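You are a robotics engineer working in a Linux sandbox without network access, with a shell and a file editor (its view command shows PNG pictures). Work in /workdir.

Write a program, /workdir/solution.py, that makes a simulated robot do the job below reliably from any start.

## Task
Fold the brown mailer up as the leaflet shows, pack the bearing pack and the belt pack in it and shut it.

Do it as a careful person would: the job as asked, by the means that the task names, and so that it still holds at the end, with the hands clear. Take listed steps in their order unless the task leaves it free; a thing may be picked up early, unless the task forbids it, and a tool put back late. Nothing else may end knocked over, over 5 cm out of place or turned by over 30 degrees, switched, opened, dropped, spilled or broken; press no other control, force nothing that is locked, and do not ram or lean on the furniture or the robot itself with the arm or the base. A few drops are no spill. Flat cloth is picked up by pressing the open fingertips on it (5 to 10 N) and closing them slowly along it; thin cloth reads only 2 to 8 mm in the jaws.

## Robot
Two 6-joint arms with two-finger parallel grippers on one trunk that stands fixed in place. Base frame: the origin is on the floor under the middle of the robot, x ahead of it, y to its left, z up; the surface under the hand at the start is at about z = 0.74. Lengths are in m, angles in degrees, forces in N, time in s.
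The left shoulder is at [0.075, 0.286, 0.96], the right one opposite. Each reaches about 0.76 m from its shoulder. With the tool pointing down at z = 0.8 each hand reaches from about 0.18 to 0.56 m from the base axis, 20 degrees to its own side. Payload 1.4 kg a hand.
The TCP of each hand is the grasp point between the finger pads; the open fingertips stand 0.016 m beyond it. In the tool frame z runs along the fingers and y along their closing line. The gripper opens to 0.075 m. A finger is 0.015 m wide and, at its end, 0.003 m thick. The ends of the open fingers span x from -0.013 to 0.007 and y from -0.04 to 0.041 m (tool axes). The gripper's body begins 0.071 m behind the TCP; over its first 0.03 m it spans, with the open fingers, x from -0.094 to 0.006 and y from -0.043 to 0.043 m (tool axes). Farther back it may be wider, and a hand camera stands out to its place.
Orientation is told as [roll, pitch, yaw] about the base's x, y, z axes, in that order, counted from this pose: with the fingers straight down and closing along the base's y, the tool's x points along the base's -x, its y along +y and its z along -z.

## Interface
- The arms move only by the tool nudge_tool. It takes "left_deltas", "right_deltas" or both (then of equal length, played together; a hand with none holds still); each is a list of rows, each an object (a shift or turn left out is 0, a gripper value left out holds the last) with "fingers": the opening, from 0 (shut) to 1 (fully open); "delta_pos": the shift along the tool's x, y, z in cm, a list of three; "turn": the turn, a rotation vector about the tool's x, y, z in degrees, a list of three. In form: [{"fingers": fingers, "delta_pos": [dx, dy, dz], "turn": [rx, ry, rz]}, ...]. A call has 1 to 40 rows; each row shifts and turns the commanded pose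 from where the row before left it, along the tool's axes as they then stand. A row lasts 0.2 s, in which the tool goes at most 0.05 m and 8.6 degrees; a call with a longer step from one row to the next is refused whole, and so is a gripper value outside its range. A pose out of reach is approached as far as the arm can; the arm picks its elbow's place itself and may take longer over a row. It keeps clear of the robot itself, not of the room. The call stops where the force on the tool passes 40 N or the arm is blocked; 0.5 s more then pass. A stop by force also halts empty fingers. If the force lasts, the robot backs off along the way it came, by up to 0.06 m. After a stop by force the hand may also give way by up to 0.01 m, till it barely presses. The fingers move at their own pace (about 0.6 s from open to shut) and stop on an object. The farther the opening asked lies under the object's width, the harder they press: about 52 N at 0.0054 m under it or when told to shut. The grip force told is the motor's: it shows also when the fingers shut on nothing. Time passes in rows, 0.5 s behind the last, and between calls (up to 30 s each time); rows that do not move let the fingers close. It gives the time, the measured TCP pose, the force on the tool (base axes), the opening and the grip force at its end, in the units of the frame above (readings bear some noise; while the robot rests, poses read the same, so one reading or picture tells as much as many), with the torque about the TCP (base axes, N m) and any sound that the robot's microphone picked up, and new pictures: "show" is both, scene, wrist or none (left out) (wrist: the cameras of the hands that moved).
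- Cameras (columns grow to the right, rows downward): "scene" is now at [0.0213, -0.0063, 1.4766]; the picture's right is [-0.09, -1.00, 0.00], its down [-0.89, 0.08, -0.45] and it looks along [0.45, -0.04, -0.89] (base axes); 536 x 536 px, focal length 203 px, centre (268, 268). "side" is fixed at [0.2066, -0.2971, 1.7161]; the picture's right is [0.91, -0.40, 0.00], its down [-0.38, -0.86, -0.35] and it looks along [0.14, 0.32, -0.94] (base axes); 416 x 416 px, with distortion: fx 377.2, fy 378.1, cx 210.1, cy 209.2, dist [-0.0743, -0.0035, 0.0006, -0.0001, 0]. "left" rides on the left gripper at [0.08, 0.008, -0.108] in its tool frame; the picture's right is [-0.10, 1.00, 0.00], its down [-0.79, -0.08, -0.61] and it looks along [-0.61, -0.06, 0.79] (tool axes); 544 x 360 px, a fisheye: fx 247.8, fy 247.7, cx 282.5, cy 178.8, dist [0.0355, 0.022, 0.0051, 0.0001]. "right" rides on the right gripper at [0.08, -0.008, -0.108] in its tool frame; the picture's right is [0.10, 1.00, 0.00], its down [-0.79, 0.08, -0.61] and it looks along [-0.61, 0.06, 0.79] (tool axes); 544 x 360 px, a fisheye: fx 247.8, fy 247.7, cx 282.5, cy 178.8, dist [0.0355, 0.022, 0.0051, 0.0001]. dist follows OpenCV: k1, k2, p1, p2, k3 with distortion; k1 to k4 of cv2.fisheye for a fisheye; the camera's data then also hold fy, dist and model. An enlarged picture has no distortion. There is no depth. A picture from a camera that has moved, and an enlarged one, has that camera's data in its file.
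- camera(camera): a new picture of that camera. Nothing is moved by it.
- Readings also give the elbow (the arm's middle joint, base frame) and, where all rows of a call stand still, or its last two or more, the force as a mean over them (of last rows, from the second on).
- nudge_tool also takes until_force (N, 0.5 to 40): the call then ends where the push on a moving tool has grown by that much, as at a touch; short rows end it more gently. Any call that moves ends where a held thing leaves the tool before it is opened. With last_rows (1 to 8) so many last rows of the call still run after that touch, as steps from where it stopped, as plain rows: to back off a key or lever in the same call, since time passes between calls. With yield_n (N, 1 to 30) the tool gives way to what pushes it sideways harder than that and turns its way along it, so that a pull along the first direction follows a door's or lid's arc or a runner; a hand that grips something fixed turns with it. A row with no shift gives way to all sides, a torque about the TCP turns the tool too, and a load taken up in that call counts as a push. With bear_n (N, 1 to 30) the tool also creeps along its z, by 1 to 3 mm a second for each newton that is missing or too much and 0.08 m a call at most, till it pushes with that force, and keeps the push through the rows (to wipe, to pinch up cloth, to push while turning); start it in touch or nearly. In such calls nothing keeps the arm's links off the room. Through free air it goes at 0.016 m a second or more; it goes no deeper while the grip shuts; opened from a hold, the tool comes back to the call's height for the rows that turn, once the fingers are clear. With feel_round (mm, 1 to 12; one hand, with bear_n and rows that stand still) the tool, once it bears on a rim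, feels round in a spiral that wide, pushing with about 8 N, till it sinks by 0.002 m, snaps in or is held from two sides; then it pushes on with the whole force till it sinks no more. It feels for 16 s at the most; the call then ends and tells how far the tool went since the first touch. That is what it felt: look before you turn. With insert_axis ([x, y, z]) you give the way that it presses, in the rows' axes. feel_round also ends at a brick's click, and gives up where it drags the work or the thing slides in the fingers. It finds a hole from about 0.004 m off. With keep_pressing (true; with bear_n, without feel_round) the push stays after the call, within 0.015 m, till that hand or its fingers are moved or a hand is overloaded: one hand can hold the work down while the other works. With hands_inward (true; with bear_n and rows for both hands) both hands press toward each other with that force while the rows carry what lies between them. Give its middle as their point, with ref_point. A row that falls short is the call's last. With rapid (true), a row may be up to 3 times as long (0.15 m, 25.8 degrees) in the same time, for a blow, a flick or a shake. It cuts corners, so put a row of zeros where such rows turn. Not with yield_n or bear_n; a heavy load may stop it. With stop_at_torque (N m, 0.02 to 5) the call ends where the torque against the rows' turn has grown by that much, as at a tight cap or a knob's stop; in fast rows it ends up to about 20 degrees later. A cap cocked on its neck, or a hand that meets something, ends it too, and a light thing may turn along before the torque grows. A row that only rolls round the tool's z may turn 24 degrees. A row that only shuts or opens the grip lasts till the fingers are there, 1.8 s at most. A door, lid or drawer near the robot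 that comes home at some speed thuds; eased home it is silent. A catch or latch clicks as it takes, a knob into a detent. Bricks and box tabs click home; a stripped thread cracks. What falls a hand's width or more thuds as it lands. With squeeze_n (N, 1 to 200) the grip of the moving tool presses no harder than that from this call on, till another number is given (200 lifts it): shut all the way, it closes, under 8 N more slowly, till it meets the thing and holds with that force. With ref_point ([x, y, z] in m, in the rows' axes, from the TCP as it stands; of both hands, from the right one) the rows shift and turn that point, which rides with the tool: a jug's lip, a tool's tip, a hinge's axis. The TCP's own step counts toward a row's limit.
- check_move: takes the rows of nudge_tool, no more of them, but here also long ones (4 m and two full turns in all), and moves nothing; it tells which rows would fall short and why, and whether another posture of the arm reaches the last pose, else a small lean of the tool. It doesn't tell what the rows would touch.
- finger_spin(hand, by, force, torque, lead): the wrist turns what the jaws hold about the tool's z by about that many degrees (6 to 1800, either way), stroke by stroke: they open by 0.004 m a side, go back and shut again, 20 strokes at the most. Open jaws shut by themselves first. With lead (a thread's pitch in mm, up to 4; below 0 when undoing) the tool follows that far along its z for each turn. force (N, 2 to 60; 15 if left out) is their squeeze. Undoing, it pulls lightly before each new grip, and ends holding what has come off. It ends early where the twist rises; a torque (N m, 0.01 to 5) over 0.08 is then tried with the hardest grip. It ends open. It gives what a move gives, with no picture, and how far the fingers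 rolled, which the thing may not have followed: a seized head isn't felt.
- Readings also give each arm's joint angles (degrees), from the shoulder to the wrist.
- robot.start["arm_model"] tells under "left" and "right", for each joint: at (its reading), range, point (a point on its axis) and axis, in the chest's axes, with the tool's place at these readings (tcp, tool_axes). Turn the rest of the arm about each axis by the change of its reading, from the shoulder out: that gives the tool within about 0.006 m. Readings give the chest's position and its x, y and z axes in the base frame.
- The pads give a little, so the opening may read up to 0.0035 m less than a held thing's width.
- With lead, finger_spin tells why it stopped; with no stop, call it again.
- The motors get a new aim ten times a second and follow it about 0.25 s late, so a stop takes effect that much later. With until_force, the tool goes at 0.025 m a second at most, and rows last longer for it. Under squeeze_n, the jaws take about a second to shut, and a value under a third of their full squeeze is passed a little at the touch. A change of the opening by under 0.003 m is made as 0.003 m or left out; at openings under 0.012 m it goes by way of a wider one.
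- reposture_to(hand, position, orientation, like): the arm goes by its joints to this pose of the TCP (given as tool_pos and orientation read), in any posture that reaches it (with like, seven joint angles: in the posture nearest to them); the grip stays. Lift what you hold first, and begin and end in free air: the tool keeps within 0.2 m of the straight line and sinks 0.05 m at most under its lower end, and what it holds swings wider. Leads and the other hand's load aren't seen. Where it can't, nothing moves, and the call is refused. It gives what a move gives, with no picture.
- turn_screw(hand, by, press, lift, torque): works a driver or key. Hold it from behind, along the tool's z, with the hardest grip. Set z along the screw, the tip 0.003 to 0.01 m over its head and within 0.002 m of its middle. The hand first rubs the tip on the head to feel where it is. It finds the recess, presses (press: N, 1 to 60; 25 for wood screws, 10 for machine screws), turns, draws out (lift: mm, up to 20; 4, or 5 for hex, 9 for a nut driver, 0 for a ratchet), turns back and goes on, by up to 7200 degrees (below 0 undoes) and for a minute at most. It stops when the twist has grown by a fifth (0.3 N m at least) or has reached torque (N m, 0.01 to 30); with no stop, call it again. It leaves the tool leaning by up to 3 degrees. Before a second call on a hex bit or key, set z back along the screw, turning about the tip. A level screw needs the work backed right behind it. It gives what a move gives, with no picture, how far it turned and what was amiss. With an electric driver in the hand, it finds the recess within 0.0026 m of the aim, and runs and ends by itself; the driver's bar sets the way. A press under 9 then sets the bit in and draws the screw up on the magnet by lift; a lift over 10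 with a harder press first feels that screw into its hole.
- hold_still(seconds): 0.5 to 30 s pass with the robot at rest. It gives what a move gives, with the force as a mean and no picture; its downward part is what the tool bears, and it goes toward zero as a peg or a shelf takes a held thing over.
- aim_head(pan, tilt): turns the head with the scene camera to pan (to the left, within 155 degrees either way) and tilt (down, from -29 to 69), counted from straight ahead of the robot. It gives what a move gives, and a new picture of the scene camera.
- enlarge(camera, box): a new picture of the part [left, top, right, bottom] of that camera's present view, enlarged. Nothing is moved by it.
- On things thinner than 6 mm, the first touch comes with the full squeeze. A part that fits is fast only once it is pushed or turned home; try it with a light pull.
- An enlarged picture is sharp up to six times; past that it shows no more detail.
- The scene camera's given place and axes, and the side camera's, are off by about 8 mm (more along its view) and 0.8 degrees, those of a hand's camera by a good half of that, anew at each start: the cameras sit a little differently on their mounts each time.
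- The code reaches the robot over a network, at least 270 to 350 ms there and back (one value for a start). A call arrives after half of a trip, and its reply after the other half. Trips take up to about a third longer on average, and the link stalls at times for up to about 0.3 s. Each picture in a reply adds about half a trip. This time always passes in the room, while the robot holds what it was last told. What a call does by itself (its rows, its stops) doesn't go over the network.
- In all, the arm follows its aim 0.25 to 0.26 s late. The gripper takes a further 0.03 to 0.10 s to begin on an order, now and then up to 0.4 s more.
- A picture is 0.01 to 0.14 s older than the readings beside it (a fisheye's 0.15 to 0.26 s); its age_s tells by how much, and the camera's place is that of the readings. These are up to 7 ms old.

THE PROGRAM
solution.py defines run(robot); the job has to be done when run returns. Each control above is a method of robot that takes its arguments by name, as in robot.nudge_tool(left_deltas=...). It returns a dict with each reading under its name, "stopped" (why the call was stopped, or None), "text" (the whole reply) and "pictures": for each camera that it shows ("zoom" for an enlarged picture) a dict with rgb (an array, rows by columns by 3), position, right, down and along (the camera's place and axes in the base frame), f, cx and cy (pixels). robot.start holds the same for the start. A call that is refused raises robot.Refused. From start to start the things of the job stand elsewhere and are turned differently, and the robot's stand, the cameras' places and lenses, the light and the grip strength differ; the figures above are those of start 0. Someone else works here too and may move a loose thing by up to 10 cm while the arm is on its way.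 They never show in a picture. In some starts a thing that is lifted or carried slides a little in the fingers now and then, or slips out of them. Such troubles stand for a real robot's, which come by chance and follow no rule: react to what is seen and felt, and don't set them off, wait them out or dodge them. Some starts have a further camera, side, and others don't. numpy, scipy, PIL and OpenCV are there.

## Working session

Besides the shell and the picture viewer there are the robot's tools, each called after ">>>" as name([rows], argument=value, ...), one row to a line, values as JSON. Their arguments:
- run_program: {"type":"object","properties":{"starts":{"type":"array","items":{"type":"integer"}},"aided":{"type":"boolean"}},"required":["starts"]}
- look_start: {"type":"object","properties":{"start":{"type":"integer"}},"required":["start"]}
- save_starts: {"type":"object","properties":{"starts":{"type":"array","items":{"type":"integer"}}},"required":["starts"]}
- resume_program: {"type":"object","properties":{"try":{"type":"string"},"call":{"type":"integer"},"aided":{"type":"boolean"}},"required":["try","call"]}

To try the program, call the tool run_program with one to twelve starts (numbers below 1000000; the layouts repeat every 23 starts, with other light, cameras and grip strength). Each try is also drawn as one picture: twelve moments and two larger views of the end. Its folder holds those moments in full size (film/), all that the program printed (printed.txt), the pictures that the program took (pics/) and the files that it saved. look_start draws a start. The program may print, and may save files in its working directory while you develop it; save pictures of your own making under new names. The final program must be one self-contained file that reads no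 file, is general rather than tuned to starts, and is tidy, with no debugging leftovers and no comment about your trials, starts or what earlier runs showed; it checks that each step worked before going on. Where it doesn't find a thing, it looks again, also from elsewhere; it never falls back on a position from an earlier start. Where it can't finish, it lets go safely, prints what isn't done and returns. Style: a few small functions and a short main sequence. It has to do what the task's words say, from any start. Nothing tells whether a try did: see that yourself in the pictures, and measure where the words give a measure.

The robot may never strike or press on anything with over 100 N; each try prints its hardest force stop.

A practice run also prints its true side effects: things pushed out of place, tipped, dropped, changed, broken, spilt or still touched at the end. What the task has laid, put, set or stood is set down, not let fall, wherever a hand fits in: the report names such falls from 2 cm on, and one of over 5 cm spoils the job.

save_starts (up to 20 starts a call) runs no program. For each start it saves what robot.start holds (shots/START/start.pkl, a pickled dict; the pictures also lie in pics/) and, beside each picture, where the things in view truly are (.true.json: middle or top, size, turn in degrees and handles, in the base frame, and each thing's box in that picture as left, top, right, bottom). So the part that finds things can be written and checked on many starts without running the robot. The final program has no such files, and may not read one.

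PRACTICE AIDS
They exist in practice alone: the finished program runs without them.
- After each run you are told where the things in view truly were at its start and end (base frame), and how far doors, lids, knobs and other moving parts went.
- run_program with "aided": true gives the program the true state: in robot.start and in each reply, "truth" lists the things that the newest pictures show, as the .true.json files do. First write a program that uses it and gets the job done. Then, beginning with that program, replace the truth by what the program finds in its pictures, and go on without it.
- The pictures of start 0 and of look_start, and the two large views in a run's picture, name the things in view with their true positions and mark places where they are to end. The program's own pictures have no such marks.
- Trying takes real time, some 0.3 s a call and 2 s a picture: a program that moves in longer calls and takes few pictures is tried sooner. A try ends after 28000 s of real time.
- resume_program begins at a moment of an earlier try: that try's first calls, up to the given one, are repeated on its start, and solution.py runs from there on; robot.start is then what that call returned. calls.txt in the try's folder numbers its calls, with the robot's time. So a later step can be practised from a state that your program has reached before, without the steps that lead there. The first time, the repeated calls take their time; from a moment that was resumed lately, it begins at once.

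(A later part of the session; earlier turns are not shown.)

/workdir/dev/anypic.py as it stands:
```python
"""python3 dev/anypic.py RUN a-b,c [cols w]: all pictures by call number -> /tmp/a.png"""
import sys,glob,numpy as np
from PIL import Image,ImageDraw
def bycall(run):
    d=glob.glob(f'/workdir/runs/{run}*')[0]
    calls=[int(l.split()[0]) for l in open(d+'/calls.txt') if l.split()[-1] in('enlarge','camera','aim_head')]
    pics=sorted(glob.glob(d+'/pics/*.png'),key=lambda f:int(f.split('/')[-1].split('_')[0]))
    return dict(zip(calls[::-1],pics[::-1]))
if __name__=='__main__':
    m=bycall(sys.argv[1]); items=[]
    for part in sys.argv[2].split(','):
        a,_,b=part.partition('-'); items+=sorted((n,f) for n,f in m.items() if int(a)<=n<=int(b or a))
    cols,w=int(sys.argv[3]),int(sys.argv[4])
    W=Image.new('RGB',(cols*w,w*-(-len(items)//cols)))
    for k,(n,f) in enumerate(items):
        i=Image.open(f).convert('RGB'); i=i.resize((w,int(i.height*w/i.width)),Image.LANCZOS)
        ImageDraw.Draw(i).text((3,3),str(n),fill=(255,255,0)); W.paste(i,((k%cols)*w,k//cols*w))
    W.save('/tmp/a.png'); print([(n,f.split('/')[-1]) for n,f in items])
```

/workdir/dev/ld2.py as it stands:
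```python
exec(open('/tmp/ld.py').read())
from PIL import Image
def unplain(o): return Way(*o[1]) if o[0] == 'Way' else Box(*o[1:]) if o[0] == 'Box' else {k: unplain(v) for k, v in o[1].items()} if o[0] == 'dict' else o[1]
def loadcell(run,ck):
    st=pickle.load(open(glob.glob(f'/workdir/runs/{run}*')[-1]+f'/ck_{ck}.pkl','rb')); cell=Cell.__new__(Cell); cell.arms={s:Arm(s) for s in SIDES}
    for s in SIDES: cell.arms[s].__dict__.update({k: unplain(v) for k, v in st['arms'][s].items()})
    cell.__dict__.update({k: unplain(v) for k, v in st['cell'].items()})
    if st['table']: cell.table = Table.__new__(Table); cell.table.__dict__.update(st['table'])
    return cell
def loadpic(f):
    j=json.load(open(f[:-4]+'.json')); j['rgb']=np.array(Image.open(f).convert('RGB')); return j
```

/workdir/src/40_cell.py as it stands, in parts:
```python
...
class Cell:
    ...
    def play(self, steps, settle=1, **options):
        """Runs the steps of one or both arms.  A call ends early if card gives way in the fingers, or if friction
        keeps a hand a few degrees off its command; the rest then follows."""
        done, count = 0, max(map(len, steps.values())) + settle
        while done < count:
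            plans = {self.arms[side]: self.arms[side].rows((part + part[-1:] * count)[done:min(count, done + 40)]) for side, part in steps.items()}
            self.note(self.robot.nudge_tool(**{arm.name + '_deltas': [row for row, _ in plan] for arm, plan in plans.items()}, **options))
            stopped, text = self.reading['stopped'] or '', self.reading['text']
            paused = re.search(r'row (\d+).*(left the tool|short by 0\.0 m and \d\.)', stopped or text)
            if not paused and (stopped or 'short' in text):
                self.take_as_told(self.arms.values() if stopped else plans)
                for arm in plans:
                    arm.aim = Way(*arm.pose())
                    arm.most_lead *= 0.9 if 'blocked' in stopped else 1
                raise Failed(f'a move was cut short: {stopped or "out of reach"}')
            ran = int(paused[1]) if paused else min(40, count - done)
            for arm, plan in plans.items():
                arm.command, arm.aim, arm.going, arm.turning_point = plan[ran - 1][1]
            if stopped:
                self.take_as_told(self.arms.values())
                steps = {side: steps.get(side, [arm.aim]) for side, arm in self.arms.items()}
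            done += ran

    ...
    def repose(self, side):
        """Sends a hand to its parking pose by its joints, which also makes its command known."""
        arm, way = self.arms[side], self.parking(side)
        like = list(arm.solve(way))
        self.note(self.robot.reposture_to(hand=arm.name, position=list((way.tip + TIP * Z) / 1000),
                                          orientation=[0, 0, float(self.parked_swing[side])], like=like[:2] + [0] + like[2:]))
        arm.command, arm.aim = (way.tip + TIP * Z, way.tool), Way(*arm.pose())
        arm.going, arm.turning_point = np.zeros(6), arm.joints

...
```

>>> run_program(starts=[123,124,125,126,127,129])

```text
start 123: the program ran to its end; ended at 328 s after 152 calls; force stops 0; side effects: none; picture: runs/100_start123/film.png
truly, at the start (base frame, m): brown mailer middle [0.375, -0.084, 0.741], turned -139.0 degrees; bearing pack middle [0.406, 0.165, 0.748], turned -35.0 degrees; brown mailer inside top [0.377, -0.087, 0.743], turned -139.0 degrees; belt pack middle [0.375, -0.39, 0.748], turned 88.0 degrees; brown mailer front wall middle [0.322, -0.023, 0.741], turned to 0.0 degrees (shut 90.0, open 0.0); brown mailer right front ear middle [0.241, -0.094, 0.741], turned to -0.0 degrees (shut 90.0, open 0.0); brown mailer left front ear middle [0.404, 0.047, 0.741], turned to -0.0 degrees (shut 90.0, open 0.0); brown mailer right outer wall middle [0.286, -0.161, 0.741], turned to -0.0 degrees (shut 90.0, open 0.0); brown mailer right wall top middle [0.261, -0.182, 0.741], turned to 0.0 degrees (shut 90.0, open 0.0); brown mailer right inner wall middle [0.237, -0.203, 0.741], turned to 0.0 degrees (shut 90.0, open 0.0); brown mailer right back ear middle [0.345,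 -0.215, 0.741], turned to 0.0 degrees (shut 90.0, open 0.0); brown mailer left outer wall middle [0.464, -0.007, 0.741], turned to -0.0 degrees (shut 90.0, open 0.0); brown mailer left wall top middle [0.488, 0.014, 0.741], turned to 0.0 degrees (shut 90.0, open 0.0); brown mailer back wall middle [0.428, -0.146, 0.741], turned to -0.0 degrees (shut 90.0, open 0.0); brown mailer right lid wing middle [0.406, -0.271, 0.741], turned to 0.0 degrees (shut 90.0, open 0.0); brown mailer left inner wall middle [0.512, 0.034, 0.741], turned to 0.0 degrees (shut 90.0, open 0.0)
truly, at the end (base frame, m): brown mailer middle [0.202, -0.085, 0.742], turned -96.0 degrees; bearing pack middle [0.307, 0.332, 0.748], turned 77.0 degrees; brown mailer inside top [0.206, -0.085, 0.743], turned -96.0 degrees; belt pack middle [0.55, -0.417, 0.748], turned 96.0 degrees; brown mailer right inner wall middle [0.183, -0.266, 0.742], turned to 0.0 degrees (shut 90.0, open 0.0); brown mailer right wall top middle [0.186, -0.234, 0.742], turned to 0.0 degrees (shut 90.0, open 0.0); brown mailer right outer wall middle [0.189, -0.202, 0.742], turned to -0.0 degrees (shut 90.0, open 0.0); brown mailer right back ear middle [0.27, -0.201, 0.742], turned to 0.1 degrees (shut 90.0, open 0.0); silicone sock middle [0.273, 0.448, 0.75], turned -90.0 degrees; brown mailer right lid wing middle [0.352, -0.2, 0.75], turned to 0.1 degrees (shut 90.0, open 0.0); brown mailer right front ear middle [0.111, -0.184, 0.742], turned to 0.0 degrees (shut 90.0, open 0.0); brown mailer left inner wall middle [0.221, 0.096, 0.742], turned to 0.2 degrees (shut 90.0, open 0.0); brown mailer back wall middle [0.283, -0.094, 0.742], turned to -0.0 degrees (shut 90.0, open 0.0); brown mailer lid middle [0.362, -0.102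, 0.75], turned to 9.2 degrees (shut 90.0, open 0.0); brown mailer left wall top middle [0.218, 0.064, 0.742], turned to -0.1 degrees (shut 90.0, open 0.0); brown mailer front wall middle [0.121, -0.076, 0.741], turned to 0.0 degrees (shut 90.0, open 0.0)
truly, parts that move: brown mailer front wall turns from 90 (shut) to 0 (open) degrees: 0 at the start, 0 to 0 on the way, 0 at the end; brown mailer right front ear turns from 90 (shut) to 0 (open) degrees: -0 at the start, -0 to -0 on the way, 0 at the end; brown mailer left front ear turns from 90 (shut) to 0 (open) degrees: -0 at the start, -0 to -0 on the way, 0 at the end; brown mailer right outer wall turns from 90 (shut) to 0 (open) degrees: -0 at the start, -0 to 0.1 on the way, -0 at the end; brown mailer right wall top turns from 90 (shut) to 0 (open) degrees: 0 at the start, 0 to 0 on the way, 0 at the end; brown mailer right inner wall turns from 90 (shut) to 0 (open) degrees: 0 at the start, 0 to 0 on the way, 0 at the end; brown mailer right back ear turns from 90 (shut) to 0 (open) degrees: 0 at the start, 0 to 0.1 on the way, 0.1 at the end; brown mailer left outer wall turns from 90 (shut) to 0 (open) degrees: -0 at the start, -0.2 to 0.1 on the way, 0 at the end
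crease the lid: a move was cut short: stopped in row 10 (left hand): the arm was blocked (hand on something outside); the commanded pose is now the measured one
raise the back wall: there is no room to move the mailer
raise the back wall: there is no room to move the mailer
raise the back wall: there is no room to move the mailer
raise the back wall: there is no room to move the mailer
Stopped: it did not work in four attempts.  Not done: raise the back wall; lift the front wall; fold the front wall up; fold the back wall up; fold two ears in; fold two ears in; lift a side flap; roll a side wall in; lift a side flap; roll a side wall in; belt pack; bearing pack; fold the tuck flap; fold the wings; shut the lid.

start 124: the program ran to its end; ended at 978 s after 350 calls; force stops 0; side effects: none; picture: runs/100_start124/film.png
truly, at the start (base frame, m): brown mailer middle [0.417, -0.083, 0.741], turned -117.0 degrees; bearing pack middle [0.398, 0.228, 0.748], turned 30.0 degrees; brown mailer inside top [0.42, -0.085, 0.743], turned -117.0 degrees; belt pack middle [0.336, -0.34, 0.748], turned -109.0 degrees; brown mailer left front ear middle [0.394, 0.05, 0.741], turned to -0.0 degrees (shut 90.0, open 0.0); brown mailer right inner wall middle [0.334, -0.244, 0.741], turned to 0.0 degrees (shut 90.0, open 0.0); brown mailer right wall top middle [0.348, -0.216, 0.741], turned to 0.0 degrees (shut 90.0, open 0.0); brown mailer right outer wall middle [0.363, -0.187, 0.741], turned to -0.0 degrees (shut 90.0, open 0.0); brown mailer front wall middle [0.344, -0.046, 0.741], turned to 0.0 degrees (shut 90.0, open 0.0); brown mailer right back ear middle [0.439, -0.215, 0.741], turned to 0.0 degrees (shut 90.0, open 0.0); brown mailer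 left outer wall middle [0.47, 0.022, 0.741], turned to -0.0 degrees (shut 90.0, open 0.0); brown mailer left wall top middle [0.485, 0.051, 0.741], turned to 0.0 degrees (shut 90.0, open 0.0); brown mailer right front ear middle [0.296, -0.142, 0.741], turned to -0.0 degrees (shut 90.0, open 0.0); brown mailer left inner wall middle [0.499, 0.079, 0.741], turned to 0.0 degrees (shut 90.0, open 0.0); brown mailer right lid wing middle [0.516, -0.244, 0.741], turned to 0.0 degrees (shut 90.0, open 0.0); brown mailer back wall middle [0.489, -0.12, 0.741], turned to -0.0 degrees (shut 90.0, open 0.0)
truly, at the end (base frame, m): brown mailer middle [0.392, 0.001, 0.741], turned -91.0 degrees; bearing pack middle [0.394, 0.032, 0.751], turned 0.0 degrees; brown mailer inside top [0.396, 0.001, 0.743], turned -91.0 degrees; belt pack middle [0.387, -0.029, 0.751], turned -3.0 degrees; silicone sock middle [0.323, 0.448, 0.75], turned -90.0 degrees; brown mailer left wall top middle [0.394, 0.086, 0.8], turned to 81.5 degrees (shut 90.0, open 0.0); brown mailer left front ear middle [0.364, 0.087, 0.769], turned to 89.5 degrees (shut 90.0, open 0.0); brown mailer right wall top middle [0.39, -0.084, 0.8], turned to 82.6 degrees (shut 90.0, open 0.0); brown mailer right front ear middle [0.36, -0.083, 0.769], turned to 89.5 degrees (shut 90.0, open 0.0); brown mailer left outer wall middle [0.394, 0.09, 0.771], turned to 89.6 degrees (shut 90.0, open 0.0); brown mailer left inner wall middle [0.394, 0.083, 0.772], turned to 97.7 degrees (shut 90.0, open 0.0); brown mailer right outer wall middle [0.39, -0.087, 0.771], turned to 89.6 degrees (shut 90.0, open 0.0); brown mailer left lid wing middle [0.395, 0.073, 0.777], turned to 103.2 degrees (shut 90.0, open 0.0); brown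 mailer right inner wall middle [0.39, -0.08, 0.772], turned to 96.6 degrees (shut 90.0, open 0.0); brown mailer right lid wing middle [0.391, -0.071, 0.777], turned to 103.3 degrees (shut 90.0, open 0.0); brown mailer left back ear middle [0.423, 0.086, 0.769], turned to 89.5 degrees (shut 90.0, open 0.0)
truly, parts that move: brown mailer left front ear turns from 90 (shut) to 0 (open) degrees: -0 at the start, -31.3 to 165.6 on the way, 89.5 at the end; brown mailer right inner wall turns from 90 (shut) to 0 (open) degrees: 0 at the start, 0 to 109.7 on the way, 96.6 at the end; brown mailer right wall top turns from 90 (shut) to 0 (open) degrees: 0 at the start, -0.2 to 98 on the way, 82.6 at the end; brown mailer right outer wall turns from 90 (shut) to 0 (open) degrees: -0 at the start, -0 to 90.3 on the way, 89.6 at the end; brown mailer front wall turns from 90 (shut) to 0 (open) degrees: 0 at the start, 0 to 148.9 on the way, 89.1 at the end; brown mailer right back ear turns from 90 (shut) to 0 (open) degrees: 0 at the start, -31.5 to 169.9 on the way, 89.5 at the end; brown mailer left outer wall turns from 90 (shut) to 0 (open) degrees: -0 at the start, -0 to 90.3 on the way, 89.6 at the end; brown mailer left wall top turns from 90 (shut) to 0 (open) degrees: 0 at the start, -0.7 to 99.2 on the way, 81.5 at the end
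The mailer is folded, packed and shut.

start 125: the program ran to its end; ended at 1170 s after 414 calls; force stops 0; side effects: none; picture: runs/100_start125/film.png
truly, at the start (base frame, m): brown mailer middle [0.444, -0.062, 0.741], turned 40.0 degrees; bearing pack middle [0.404, 0.257, 0.748], turned 52.0 degrees; brown mailer inside top [0.441, -0.059, 0.743], turned 40.0 degrees; belt pack middle [0.467, -0.286, 0.748], turned -92.0 degrees; brown mailer left inner wall middle [0.305, -0.179, 0.741], turned to 0.0 degrees (shut 90.0, open 0.0); brown mailer left wall top middle [0.329, -0.159, 0.741], turned to 0.0 degrees (shut 90.0, open 0.0); brown mailer left outer wall middle [0.354, -0.138, 0.741], turned to -0.0 degrees (shut 90.0, open 0.0); brown mailer left front ear middle [0.413, -0.193, 0.741], turned to -0.0 degrees (shut 90.0, open 0.0); brown mailer left back ear middle [0.31, -0.07, 0.741], turned to 0.0 degrees (shut 90.0, open 0.0); brown mailer tuck flap middle [0.291, 0.12, 0.741], turned to -0.0 degrees (shut 90.0, open 0.0); brown mailer front wall middle [0.496, -0.124, 0.741], turned to 0.0 degrees (shut 90.0, open 0.0); brown mailer lid middle [0.34, 0.061, 0.741], turned to -0.0 degrees (shut 90.0, open 0.0); brown mailer left lid wing middle [0.265, -0.002, 0.741], turned to 0.0 degrees (shut 90.0, open 0.0); brown mailer back wall middle [0.391, 0.001, 0.741], turned to -0.0 degrees (shut 90.0, open 0.0); brown mailer right lid wing middle [0.414, 0.125, 0.741], turned to 0.0 degrees (shut 90.0, open 0.0); brown mailer right back ear middle [0.475, 0.069, 0.741], turned to 0.0 degrees (shut 90.0, open 0.0)
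truly, at the end (base frame, m): brown mailer middle [0.388, 0.06, 0.741], turned -89.0 degrees; bearing pack middle [0.392, 0.09, 0.751], turned 0.0 degrees; brown mailer left wall top middle [0.387, 0.145, 0.8], turned to 81.2 degrees (shut 90.0, open 0.0); brown mailer left front ear middle [0.357, 0.145, 0.769], turned to 89.5 degrees (shut 90.0, open 0.0); brown mailer left outer wall middle [0.387, 0.148, 0.771], turned to 89.6 degrees (shut 90.0, open 0.0); brown mailer left inner wall middle [0.387, 0.141, 0.772], turned to 98.0 degrees (shut 90.0, open 0.0); brown mailer left lid wing middle [0.388, 0.132, 0.777], turned to 103.2 degrees (shut 90.0, open 0.0); brown mailer left back ear middle [0.416, 0.145, 0.769], turned to 89.5 degrees (shut 90.0, open 0.0); silicone sock middle [0.373, 0.498, 0.75], turned -90.0 degrees; brown mailer front wall middle [0.335, 0.059, 0.77], turned to 89.1 degrees (shut 90.0, open 0.0); brown mailer tuck flap middle [0.338, 0.059, 0.769], turned to 88.2 degrees (shut 90.0, open 0.0); brown mailer lid middle [0.388, 0.06, 0.797], turned to 91.3 degrees (shut 90.0, open 0.0); brown mailer right wall top middle [0.389, -0.025, 0.8], turned to 79.5 degrees (shut 90.0, open 0.0); brown mailer right front ear middle [0.359, -0.026, 0.769], turned to 89.5 degrees (shut 90.0, open 0.0); brown mailer right outer wall middle [0.389, -0.029, 0.771], turned to 89.6 degrees (shut 90.0, open 0.0); brown mailer back wall middle [0.44, 0.06, 0.771], turned to 91.3 degrees (shut 90.0, open 0.0)
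truly, parts that move: brown mailer left inner wall turns from 90 (shut) to 0 (open) degrees: 0 at the start, 0 to 108.5 on the way, 98 at the end; brown mailer left wall top turns from 90 (shut) to 0 (open) degrees: 0 at the start, -0.7 to 98.3 on the way, 81.2 at the end; brown mailer left outer wall turns from 90 (shut) to 0 (open) degrees: -0 at the start, -0.1 to 89.9 on the way, 89.6 at the end; brown mailer left front ear turns from 90 (shut) to 0 (open) degrees: -0 at the start, -28 to 164.3 on the way, 89.5 at the end; brown mailer left back ear turns from 90 (shut) to 0 (open) degrees: 0 at the start, -32.2 to 158.8 on the way, 89.5 at the end; brown mailer tuck flap turns from 90 (shut) to 0 (open) degrees: -0 at the start, -1.2 to 115.8 on the way, 88.2 at the end; brown mailer front wall turns from 90 (shut) to 0 (open) degrees: 0 at the start, 0 to 147.7 on the way, 89.1 at the end; brown mailer lid turns from 90 (shut) to 0 (open) degrees: -0 at the start, -11.2 to 91.3 on the way, 91.3 at the end
The mailer is folded, packed and shut.

start 126: the program ran to its end; ended at 1180 s after 402 calls; force stops 0; side effects: none; picture: runs/100_start126/film.png
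truly, at the start (base frame, m): brown mailer middle [0.289, -0.323, 0.741], turned -138.0 degrees; bearing pack middle [0.403, -0.116, 0.748], turned 61.0 degrees; brown mailer inside top [0.292, -0.326, 0.743], turned -138.0 degrees; belt pack middle [0.13, -0.56, 0.748], turned 106.0 degrees; brown mailer right inner wall middle [0.154, -0.445, 0.741], turned to 0.0 degrees (shut 90.0, open 0.0); brown mailer right wall top middle [0.178, -0.424, 0.741], turned to 0.0 degrees (shut 90.0, open 0.0); brown mailer right back ear middle [0.262, -0.455, 0.741], turned to 0.0 degrees (shut 90.0, open 0.0); brown mailer right outer wall middle [0.202, -0.402, 0.741], turned to -0.0 degrees (shut 90.0, open 0.0); brown mailer right lid wing middle [0.324, -0.509, 0.741], turned to 0.0 degrees (shut 90.0, open 0.0); brown mailer right front ear middle [0.155, -0.336, 0.741], turned to -0.0 degrees (shut 90.0, open 0.0); brown mailer back wall middle [0.344, -0.384, 0.741], turned to -0.0 degrees (shut 90.0, open 0.0); brown mailer lid middle [0.397, -0.444, 0.741], turned to -0.0 degrees (shut 90.0, open 0.0); brown mailer tuck flap middle [0.448, -0.5, 0.741], turned to -0.0 degrees (shut 90.0, open 0.0); brown mailer front wall middle [0.235, -0.263, 0.741], turned to 0.0 degrees (shut 90.0, open 0.0); silicone sock middle [0.651, 0.124, 0.75], turned -135.0 degrees; brown mailer left lid wing middle [0.47, -0.378, 0.741], turned to 0.0 degrees (shut 90.0, open 0.0)
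truly, at the end (base frame, m): brown mailer middle [0.396, -0.119, 0.741], turned -90.0 degrees; bearing pack middle [0.404, -0.084, 0.751], turned -179.0 degrees; brown mailer inside top [0.4, -0.119, 0.743], turned -90.0 degrees; belt pack middle [0.393, -0.148, 0.751], turned -179.0 degrees; brown mailer right front ear middle [0.366, -0.205, 0.769], turned to 89.5 degrees (shut 90.0, open 0.0); brown mailer right wall top middle [0.396, -0.205, 0.8], turned to 81.2 degrees (shut 90.0, open 0.0); brown mailer right outer wall middle [0.396, -0.208, 0.771], turned to 89.6 degrees (shut 90.0, open 0.0); brown mailer left wall top middle [0.396, -0.034, 0.8], turned to 81.9 degrees (shut 90.0, open 0.0); brown mailer left front ear middle [0.366, -0.034, 0.769], turned to 89.5 degrees (shut 90.0, open 0.0); brown mailer right inner wall middle [0.396, -0.201, 0.772], turned to 98.1 degrees (shut 90.0, open 0.0); brown mailer right lid wing middle [0.397, -0.192, 0.777], turned to 103.2 degrees (shut 90.0, open 0.0); brown mailer left outer wall middle [0.396, -0.031, 0.771], turned to 89.6 degrees (shut 90.0, open 0.0); brown mailer left inner wall middle [0.396, -0.038, 0.772], turned to 97.3 degrees (shut 90.0, open 0.0); brown mailer left lid wing middle [0.397, -0.047, 0.777], turned to 103.2 degrees (shut 90.0, open 0.0); brown mailer right back ear middle [0.425, -0.204, 0.769], turned to 89.5 degrees (shut 90.0, open 0.0); brown mailer left back ear middle [0.425, -0.034, 0.769], turned to 89.5 degrees (shut 90.0, open 0.0)
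truly, parts that move: brown mailer right inner wall turns from 90 (shut) to 0 (open) degrees: 0 at the start, 0 to 111.2 on the way, 98.1 at the end; brown mailer right wall top turns from 90 (shut) to 0 (open) degrees: 0 at the start, 0 to 98.5 on the way, 81.2 at the end; brown mailer right back ear turns from 90 (shut) to 0 (open) degrees: 0 at the start, -30.8 to 170.9 on the way, 89.5 at the end; brown mailer right outer wall turns from 90 (shut) to 0 (open) degrees: -0 at the start, -0 to 90.4 on the way, 89.6 at the end; brown mailer right lid wing turns from 90 (shut) to 0 (open) degrees: 0 at the start, 0 to 172 on the way, 103.2 at the end; brown mailer right front ear turns from 90 (shut) to 0 (open) degrees: -0 at the start, -25.5 to 164.8 on the way, 89.5 at the end; brown mailer back wall turns from 90 (shut) to 0 (open) degrees: -0 at the start, -0 to 150.4 on the way, 91.3 at the end; brown mailer lid turns from 90 (shut) to 0 (open) degrees: -0 at the start, -12.9 to 91.3 on the way, 91.3 at the end
crease the lid: a move was cut short: stopped in row 10 (left hand): the arm was blocked (hand on something outside); the commanded pose is now the measured one
The mailer is folded, packed and shut.

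start 127: the program ran to its end; ended at 1052 s after 377 calls; force stops 0; side effects: none; picture: runs/100_start127/film.png
truly, at the start (base frame, m): brown mailer middle [0.36, -0.11, 0.741], turned -104.0 degrees; bearing pack middle [0.553, 0.173, 0.748], turned 16.0 degrees; brown mailer inside top [0.364, -0.111, 0.743], turned -104.0 degrees; belt pack middle [0.419, -0.425, 0.748], turned 131.0 degrees; silicone sock middle [0.323, 0.448, 0.75], turned -90.0 degrees; brown mailer right inner wall middle [0.315, -0.286, 0.741], turned to 0.0 degrees (shut 90.0, open 0.0); brown mailer right wall top middle [0.323, -0.255, 0.741], turned to 0.0 degrees (shut 90.0, open 0.0); brown mailer right outer wall middle [0.331, -0.224, 0.741], turned to -0.0 degrees (shut 90.0, open 0.0); brown mailer right front ear middle [0.256, -0.194, 0.741], turned to -0.0 degrees (shut 90.0, open 0.0); brown mailer right back ear middle [0.411, -0.234, 0.741], turned to 0.0 degrees (shut 90.0, open 0.0); brown mailer right lid wing middle [0.493, -0.245, 0.741], turned to 0.0 degrees (shut 90.0, open 0.0); brown mailer front wall middle [0.281, -0.09, 0.741], turned to 0.0 degrees (shut 90.0, open 0.0); brown mailer back wall middle [0.439, -0.13, 0.741], turned to -0.0 degrees (shut 90.0, open 0.0); brown mailer lid middle [0.516, -0.15, 0.741], turned to -0.0 degrees (shut 90.0, open 0.0); scrap tray middle [0.563, 0.318, 0.751], turned -90.0 degrees; brown mailer left front ear middle [0.309, 0.015, 0.741], turned to -0.0 degrees (shut 90.0, open 0.0)
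truly, at the end (base frame, m): brown mailer middle [0.409, -0.06, 0.741], turned -87.0 degrees; bearing pack middle [0.412, -0.027, 0.751], turned 2.0 degrees; brown mailer inside top [0.413, -0.059, 0.743], turned -87.0 degrees; belt pack middle [0.407, -0.092, 0.751], turned -177.0 degrees; silicone sock middle [0.323, 0.448, 0.75], turned -90.0 degrees; brown mailer right front ear middle [0.384, -0.146, 0.769], turned to 89.5 degrees (shut 90.0, open 0.0); brown mailer right wall top middle [0.414, -0.145, 0.8], turned to 81.3 degrees (shut 90.0, open 0.0); brown mailer right outer wall middle [0.414, -0.148, 0.771], turned to 89.6 degrees (shut 90.0, open 0.0); brown mailer right inner wall middle [0.414, -0.141, 0.772], turned to 97.9 degrees (shut 90.0, open 0.0); brown mailer right lid wing middle [0.414, -0.132, 0.777], turned to 103.3 degrees (shut 90.0, open 0.0); brown mailer right back ear middle [0.443, -0.143, 0.769], turned to 89.5 degrees (shut 90.0, open 0.0); brown mailer front wall middle [0.356, -0.063, 0.77], turned to 89.2 degrees (shut 90.0, open 0.0); brown mailer tuck flap middle [0.359, -0.062, 0.769], turned to 88.2 degrees (shut 90.0, open 0.0); brown mailer lid middle [0.409, -0.06, 0.797], turned to 91.3 degrees (shut 90.0, open 0.0); brown mailer left wall top middle [0.404, 0.025, 0.8], turned to 80.7 degrees (shut 90.0, open 0.0); brown mailer left front ear middle [0.374, 0.024, 0.769], turned to 89.5 degrees (shut 90.0, open 0.0)
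truly, parts that move: brown mailer right inner wall turns from 90 (shut) to 0 (open) degrees: 0 at the start, 0 to 107.5 on the way, 97.9 at the end; brown mailer right wall top turns from 90 (shut) to 0 (open) degrees: 0 at the start, -0.7 to 97.8 on the way, 81.3 at the end; brown mailer right outer wall turns from 90 (shut) to 0 (open) degrees: -0 at the start, -0 to 89.9 on the way, 89.6 at the end; brown mailer right front ear turns from 90 (shut) to 0 (open) degrees: -0 at the start, -35.9 to 165 on the way, 89.5 at the end; brown mailer right back ear turns from 90 (shut) to 0 (open) degrees: 0 at the start, -30.6 to 163.5 on the way, 89.5 at the end; brown mailer right lid wing turns from 90 (shut) to 0 (open) degrees: 0 at the start, 0 to 172 on the way, 103.3 at the end; brown mailer front wall turns from 90 (shut) to 0 (open) degrees: 0 at the start, 0 to 149.9 on the way, 89.2 at the end; brown mailer back wall turns from 90 (shut) to 0 (open) degrees: -0 at the start, -0 to 150.3 on the way, 91.3 at the end
The mailer is folded, packed and shut.

start 129: the program ran to its end; ended at 1164 s after 405 calls; force stops 1, the hardest at 40 N; side effects: none; picture: runs/100_start129/film.png
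truly, at the start (base frame, m): brown mailer middle [0.401, -0.29, 0.741], turned 178.0 degrees; bearing pack middle [0.498, -0.088, 0.748], turned 67.0 degrees; brown mailer inside top [0.4, -0.294, 0.743], turned 178.0 degrees; belt pack middle [0.211, -0.596, 0.748], turned 73.0 degrees; brown mailer right back ear middle [0.29, -0.367, 0.741], turned to 0.0 degrees (shut 90.0, open 0.0); brown mailer right outer wall middle [0.283, -0.286, 0.741], turned to -0.0 degrees (shut 90.0, open 0.0); brown mailer right wall top middle [0.251, -0.285, 0.741], turned to 0.0 degrees (shut 90.0, open 0.0); brown mailer right inner wall middle [0.219, -0.284, 0.741], turned to 0.0 degrees (shut 90.0, open 0.0); brown mailer right lid wing middle [0.298, -0.449, 0.741], turned to 0.0 degrees (shut 90.0, open 0.0); brown mailer back wall middle [0.398, -0.371, 0.741], turned to -0.0 degrees (shut 90.0, open 0.0); brown mailer right front ear middle [0.295, -0.207, 0.741], turned to -0.0 degrees (shut 90.0, open 0.0); brown mailer lid middle [0.396, -0.451, 0.741], turned to -0.0 degrees (shut 90.0, open 0.0); brown mailer front wall middle [0.403, -0.209, 0.741], turned to 0.0 degrees (shut 90.0, open 0.0); brown mailer tuck flap middle [0.393, -0.527, 0.741], turned to -0.0 degrees (shut 90.0, open 0.0); brown mailer left back ear middle [0.506, -0.373, 0.741], turned to 0.0 degrees (shut 90.0, open 0.0); brown mailer left lid wing middle [0.494, -0.455, 0.741], turned to 0.0 degrees (shut 90.0, open 0.0)
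truly, at the end (base frame, m): brown mailer middle [0.382, -0.115, 0.741], turned -93.0 degrees; bearing pack middle [0.38, -0.087, 0.751], turned -1.0 degrees; brown mailer inside top [0.386, -0.115, 0.743], turned -93.0 degrees; belt pack middle [0.38, -0.141, 0.751], turned 177.0 degrees; brown mailer right wall top middle [0.378, -0.2, 0.8], turned to 81.5 degrees (shut 90.0, open 0.0); brown mailer right front ear middle [0.348, -0.199, 0.769], turned to 89.5 degrees (shut 90.0, open 0.0); brown mailer right outer wall middle [0.378, -0.204, 0.771], turned to 89.6 degrees (shut 90.0, open 0.0); brown mailer right inner wall middle [0.378, -0.196, 0.772], turned to 97.7 degrees (shut 90.0, open 0.0); brown mailer right lid wing middle [0.379, -0.187, 0.777], turned to 103.3 degrees (shut 90.0, open 0.0); brown mailer right back ear middle [0.407, -0.202, 0.769], turned to 89.5 degrees (shut 90.0, open 0.0); brown mailer front wall middle [0.329, -0.113, 0.77], turned to 89.1 degrees (shut 90.0, open 0.0); brown mailer tuck flap middle [0.332, -0.113, 0.769], turned to 88.3 degrees (shut 90.0, open 0.0); brown mailer lid middle [0.383, -0.115, 0.797], turned to 91.3 degrees (shut 90.0, open 0.0); brown mailer back wall middle [0.434, -0.118, 0.771], turned to 91.3 degrees (shut 90.0, open 0.0); brown mailer left lid wing middle [0.387, -0.043, 0.777], turned to 103.3 degrees (shut 90.0, open 0.0); brown mailer left wall top middle [0.386, -0.03, 0.8], turned to 81.4 degrees (shut 90.0, open 0.0)
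truly, parts that move: brown mailer right back ear turns from 90 (shut) to 0 (open) degrees: 0 at the start, -33.7 to 172 on the way, 89.5 at the end; brown mailer right outer wall turns from 90 (shut) to 0 (open) degrees: -0 at the start, -0.2 to 90.4 on the way, 89.6 at the end; brown mailer right wall top turns from 90 (shut) to 0 (open) degrees: 0 at the start, 0 to 98.8 on the way, 81.5 at the end; brown mailer right inner wall turns from 90 (shut) to 0 (open) degrees: 0 at the start, 0 to 111.8 on the way, 97.7 at the end; brown mailer right lid wing turns from 90 (shut) to 0 (open) degrees: 0 at the start, -0.1 to 172 on the way, 103.3 at the end; brown mailer back wall turns from 90 (shut) to 0 (open) degrees: -0 at the start, -0.1 to 151.2 on the way, 91.3 at the end; brown mailer right front ear turns from 90 (shut) to 0 (open) degrees: -0 at the start, -28.1 to 164.1 on the way, 89.5 at the end; brown mailer lid turns from 90 (shut) to 0 (open) degrees: -0 at the start, -13.3 to 91.3 on the way, 91.3 at the end
lift a side flap: a move was cut short: stopped in row 5 (right hand): the force on the tool passed its limit at 40 N (the readings are from after the stop); the commanded pose is now the measured one
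The mailer is folded, packed and shut.
```

View /workdir/runs/100_start123/film.png

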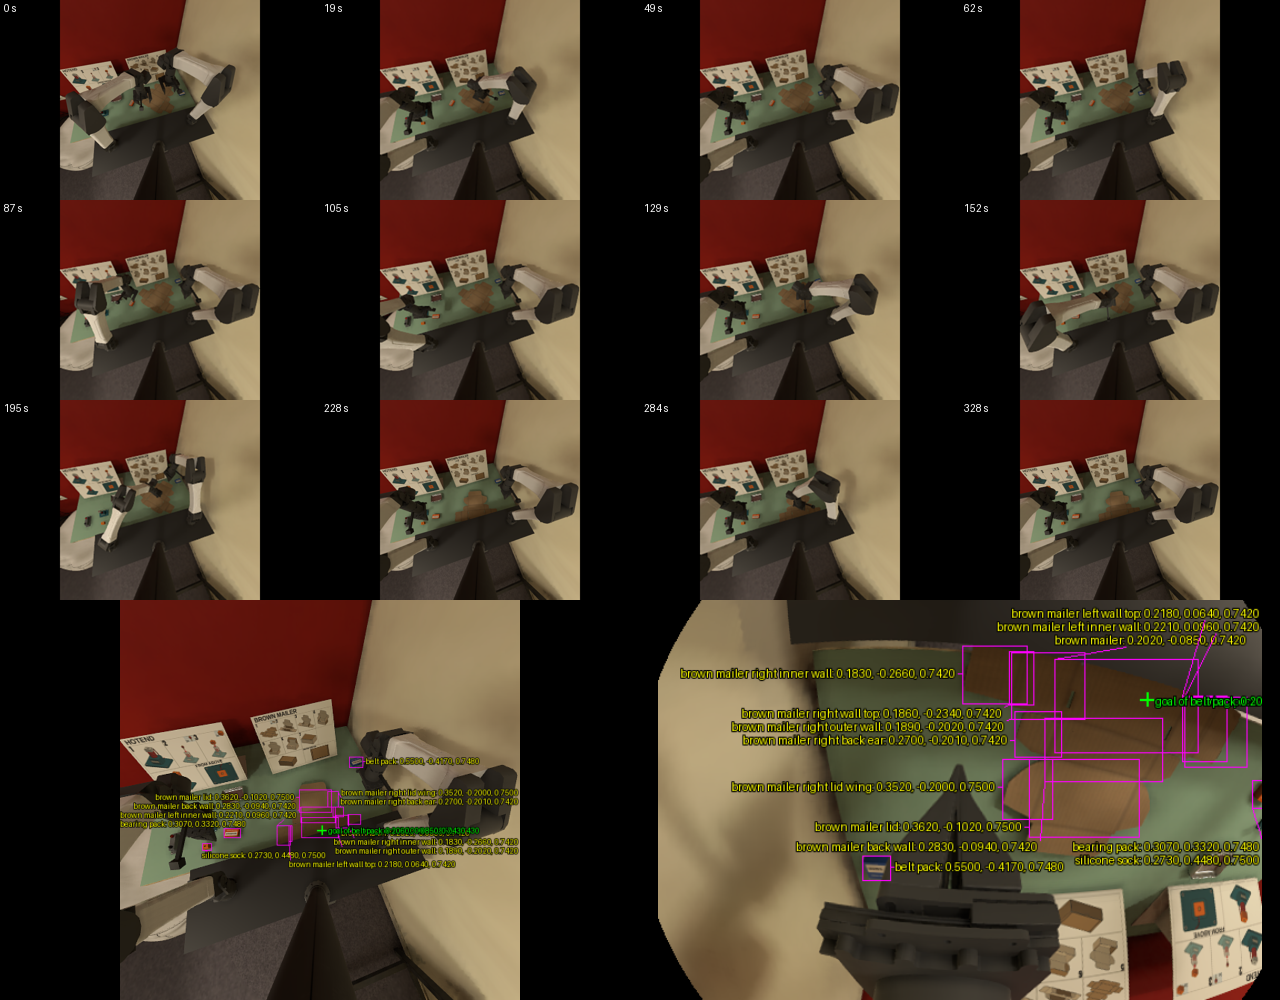

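```bash
cd /workdir; sed -n '60,152p' runs/100_start123/calls.txt | sed 's/nudge_tool/n/;s/enlarge/E/;s/camera/C/;s/reposture_to/R/;s/ s / /' | tr '\n' ';'; python3 dev/anypic.py 100_start123 108-152 5 300
```

```text
60 117.6 n;61 118.0 C;62 121.8 n;63 122.1 C;64 125.5 n;65 125.9 C;66 129.2 n;67 129.6 C;68 132.4 n;69 136.9 n;70 137.2 C;71 140.0 n;72 140.3 C;73 144.2 n;74 144.5 C;75 147.7 n;76 148.1 C;77 151.4 n;78 151.8 C;79 155.4 n;80 162.6 n;81 166.0 n;82 169.5 n;83 170.6 R;84 172.2 R;85 172.6 E;86 178.4 n;87 181.2 n;88 184.3 n;89 186.6 n;90 193.1 n;91 194.8 n;92 197.6 n;93 200.1 n;94 205.4 n;95 205.8 E;96 210.5 n;97 212.9 n;98 221.9 n;99 223.6 n;100 226.2 n;101 226.6 E;102 227.5 C;103 228.5 E;104 232.0 n;105 234.4 n;106 237.5 n;107 240.2 n;108 240.5 E;109 243.7 n;110 246.2 n;111 248.9 n;112 251.4 n;113 251.7 E;114 255.3 n;115 257.8 n;116 260.5 n;117 263.5 n;118 263.9 E;119 267.3 n;120 269.8 n;121 272.5 n;122 275.3 n;123 275.7 E;124 279.1 n;125 281.6 n;126 284.2 n;127 286.7 n;128 287.0 E;129 290.5 n;130 292.9 n;131 295.6 n;132 298.1 n;133 298.4 E;134 302.0 n;135 304.5 n;136 307.2 n;137 310.3 n;138 310.6 E;139 312.4 R;140 313.5 R;141 313.8 E;142 316.0 R;143 317.0 R;144 317.4 E;145 319.5 R;146 320.6 R;147 320.9 E;148 323.2 R;149 324.2 R;150 324.6 E;151 326.3 R;152 327.4 R;[(108, '136_zoom.png'), (113, '141_zoom.png'), (118, '147_zoom.png'), (123, '153_zoom.png'), (128, '159_zoom.png'), (133, '164_zoom.png'), (138, '170_zoom.png'), (141, '173_zoom.png'), (144, '176_zoom.png'), (147, '180_zoom.png'), (150, '183_zoom.png')]
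```

View /tmp/a.png

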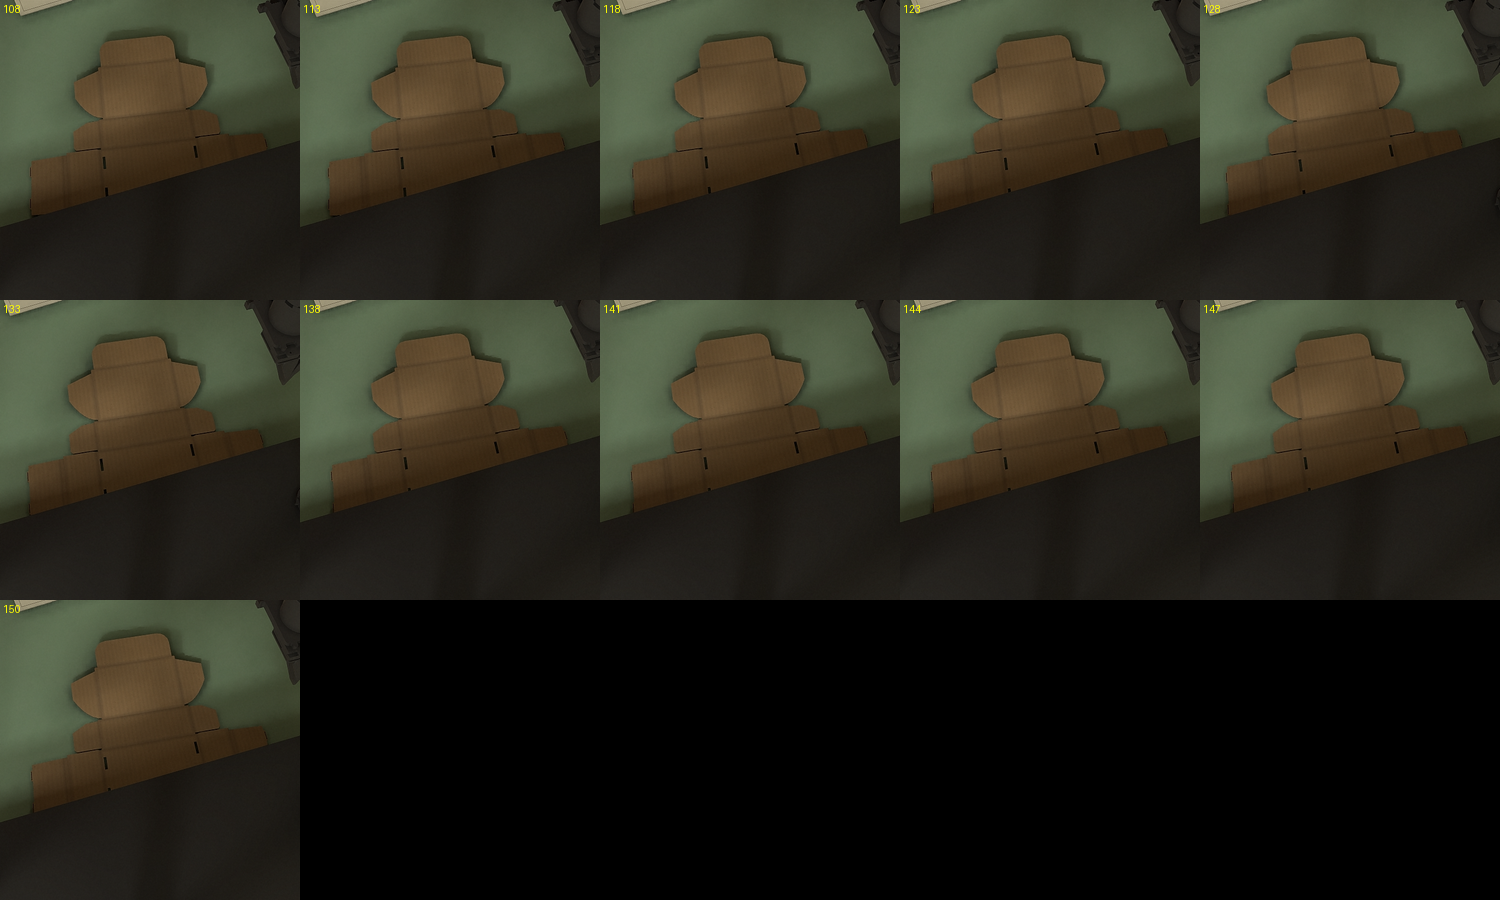

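```bash
cd /workdir && python3 dev/anypic.py 100_start123 85,95,101,102,103,108 3 460; sed -n '28,60p' runs/100_start123/calls.txt | sed 's/nudge_tool/n/;s/enlarge/E/;s/camera/C/;s/reposture_to/R/;s/ s / /' | tr '\n' ';'; ls runs/*_start{8,31,54,77,100} -d 2>/dev/null; sed -n 1,40p dev/plan.py | cut -c1-220
```

```text
[(85, '108_zoom.png'), (95, '121_zoom.png'), (101, '128_zoom.png'), (102, '129_scene.png'), (103, '130_zoom.png'), (108, '136_zoom.png')]
28 50.7 C;29 55.8 E;30 56.4 C;31 58.1 n;32 62.4 n;33 62.8 C;34 65.7 n;35 67.3 n;36 68.8 n;37 71.0 n;38 72.3 n;39 74.4 n;40 76.9 n;41 78.5 n;42 82.2 n;43 82.6 E;44 84.3 n;45 87.4 n;46 87.7 C;47 90.7 n;48 92.6 n;49 94.0 n;50 98.3 n;51 99.6 n;52 101.8 n;53 103.5 n;54 105.3 n;55 108.6 n;56 109.0 C;57 110.8 E;58 114.5 n;59 114.8 C;60 117.6 n;runs/092_start54
runs/093_start54
"""python3 dev/plan.py starts... : runs the planner with ideal execution on the saved starts"""
exec(open('/workdir/dev/ld2.py').read())
import types,traceback
REF=loadcell('081_start6','cal'); RT=REF.table
def truth(s):
    T={}
    for f in glob.glob(f'/workdir/shots/{s}/pics/*.true.json'):
        t=json.load(open(f)); T.update({e['name']:e for e in (t['things'] if isinstance(t,dict) else t)})
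    return T
def frame(e,off=90): return Box((*1000*vec(*e['centre'][:2]),740),e['yaw']+off)
SKEW={11:(283,-382),13:(333,-382),14:(283,-382),22:(333,-382)}
def world(s):
    T=truth(s); box=frame(T['brown mailer']); own=glob.glob(f'/workdir/runs/{{08[1-9],09,1}}*_start{s}/ck_cal.pkl')
    own=[f for f in sorted(glob.glob(f'/workdir/runs/*_start{s}/ck_cal.pkl')) if f.split('/')[3]>='081']
    if own: tab=loadcell(own[-1].split('/')[3],'cal').table
    else:
        vs=[View(loadpic(f)) for f in glob.glob(f'/workdir/shots/{s}/pics/*.png') if 'side' not in f and os.path.exists(f[:-4]+'.true.json')]
        green=cv2.morphologyEx(np.any([is_table(*from_above(v,740)) for v in vs if v.lens['model']!='fisheye'],0).astype('uint8'),cv2.MORPH_OPEN,np.ones((9,9)))>0
        tab=Table.__new__(Table); tab.inward=np.exp(1j*np.radians(-45 if s in(11,13,14,22) else 0)); G=flat(GRID[green])/tab.inward; near=abs(flat(GRID[green])-flat(box.origin))<450
        tab.edge=np.percentile(G.real[near],0.2); tab.end=np.percentile(G.imag[near],0.1)
        if s not in (11,13,14,22):
            tab.edge={3:233,5:183,9:233,10:283,2:233,18:233,8:183,4:183,20:183,0:233,1:233,7:233,12:233,6:283,16:283,17:283,19:283,15:333,21:333}.get(s,183+50*round((tab.edge-183)/50)); tab.end=-429 if s in(0,4,17,20) el
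        else: tab.edge,tab.end=SKEW[s]
        P=flat(GRID); Q=(RT.edge+tab.depth(P)+1j*(RT.end+tab.from_end(P)))*RT.inward
        tab.free=(RT.room(Q)>0)|(tab.depth(P)<8); tab.clear(0,0)
    return box,{n:frame(T[n]) for n in PACKS},tab
class Sim(Cell):
    def __init__(s,start):
        s.parked_swing={1:-68*(start in SKEW),-1:0}; s.arms={k:Arm(k) for k in SIDES}; s.box,s.packs,s.table=world(start); s.sounds=[]; s.out=[]; s.worst=99
        for k,a in s.arms.items(): a.opening=0; a.aim=s.parking(k); a.joints=a.solve(a.aim)
        for p in s.packs.values(): s.table.clear(flat(p.origin),70)
    def play(s,steps,**k):
        for side,st in steps.items():
            a=s.arms[side]
            for w in st:
                s.worst=min(s.worst,a.margin(w))
                if w.grip is not None: a.opening=w.grip
            a.aim=st[-1]; a.joints=a.solve(a.aim)
    def track(s,*a,**k):
        if 'lid' in a and 'back' in a and s.box.folds.get('back',0)>60 and s.box.folds['lid']>4: s.box.folds['lid']-=6
```

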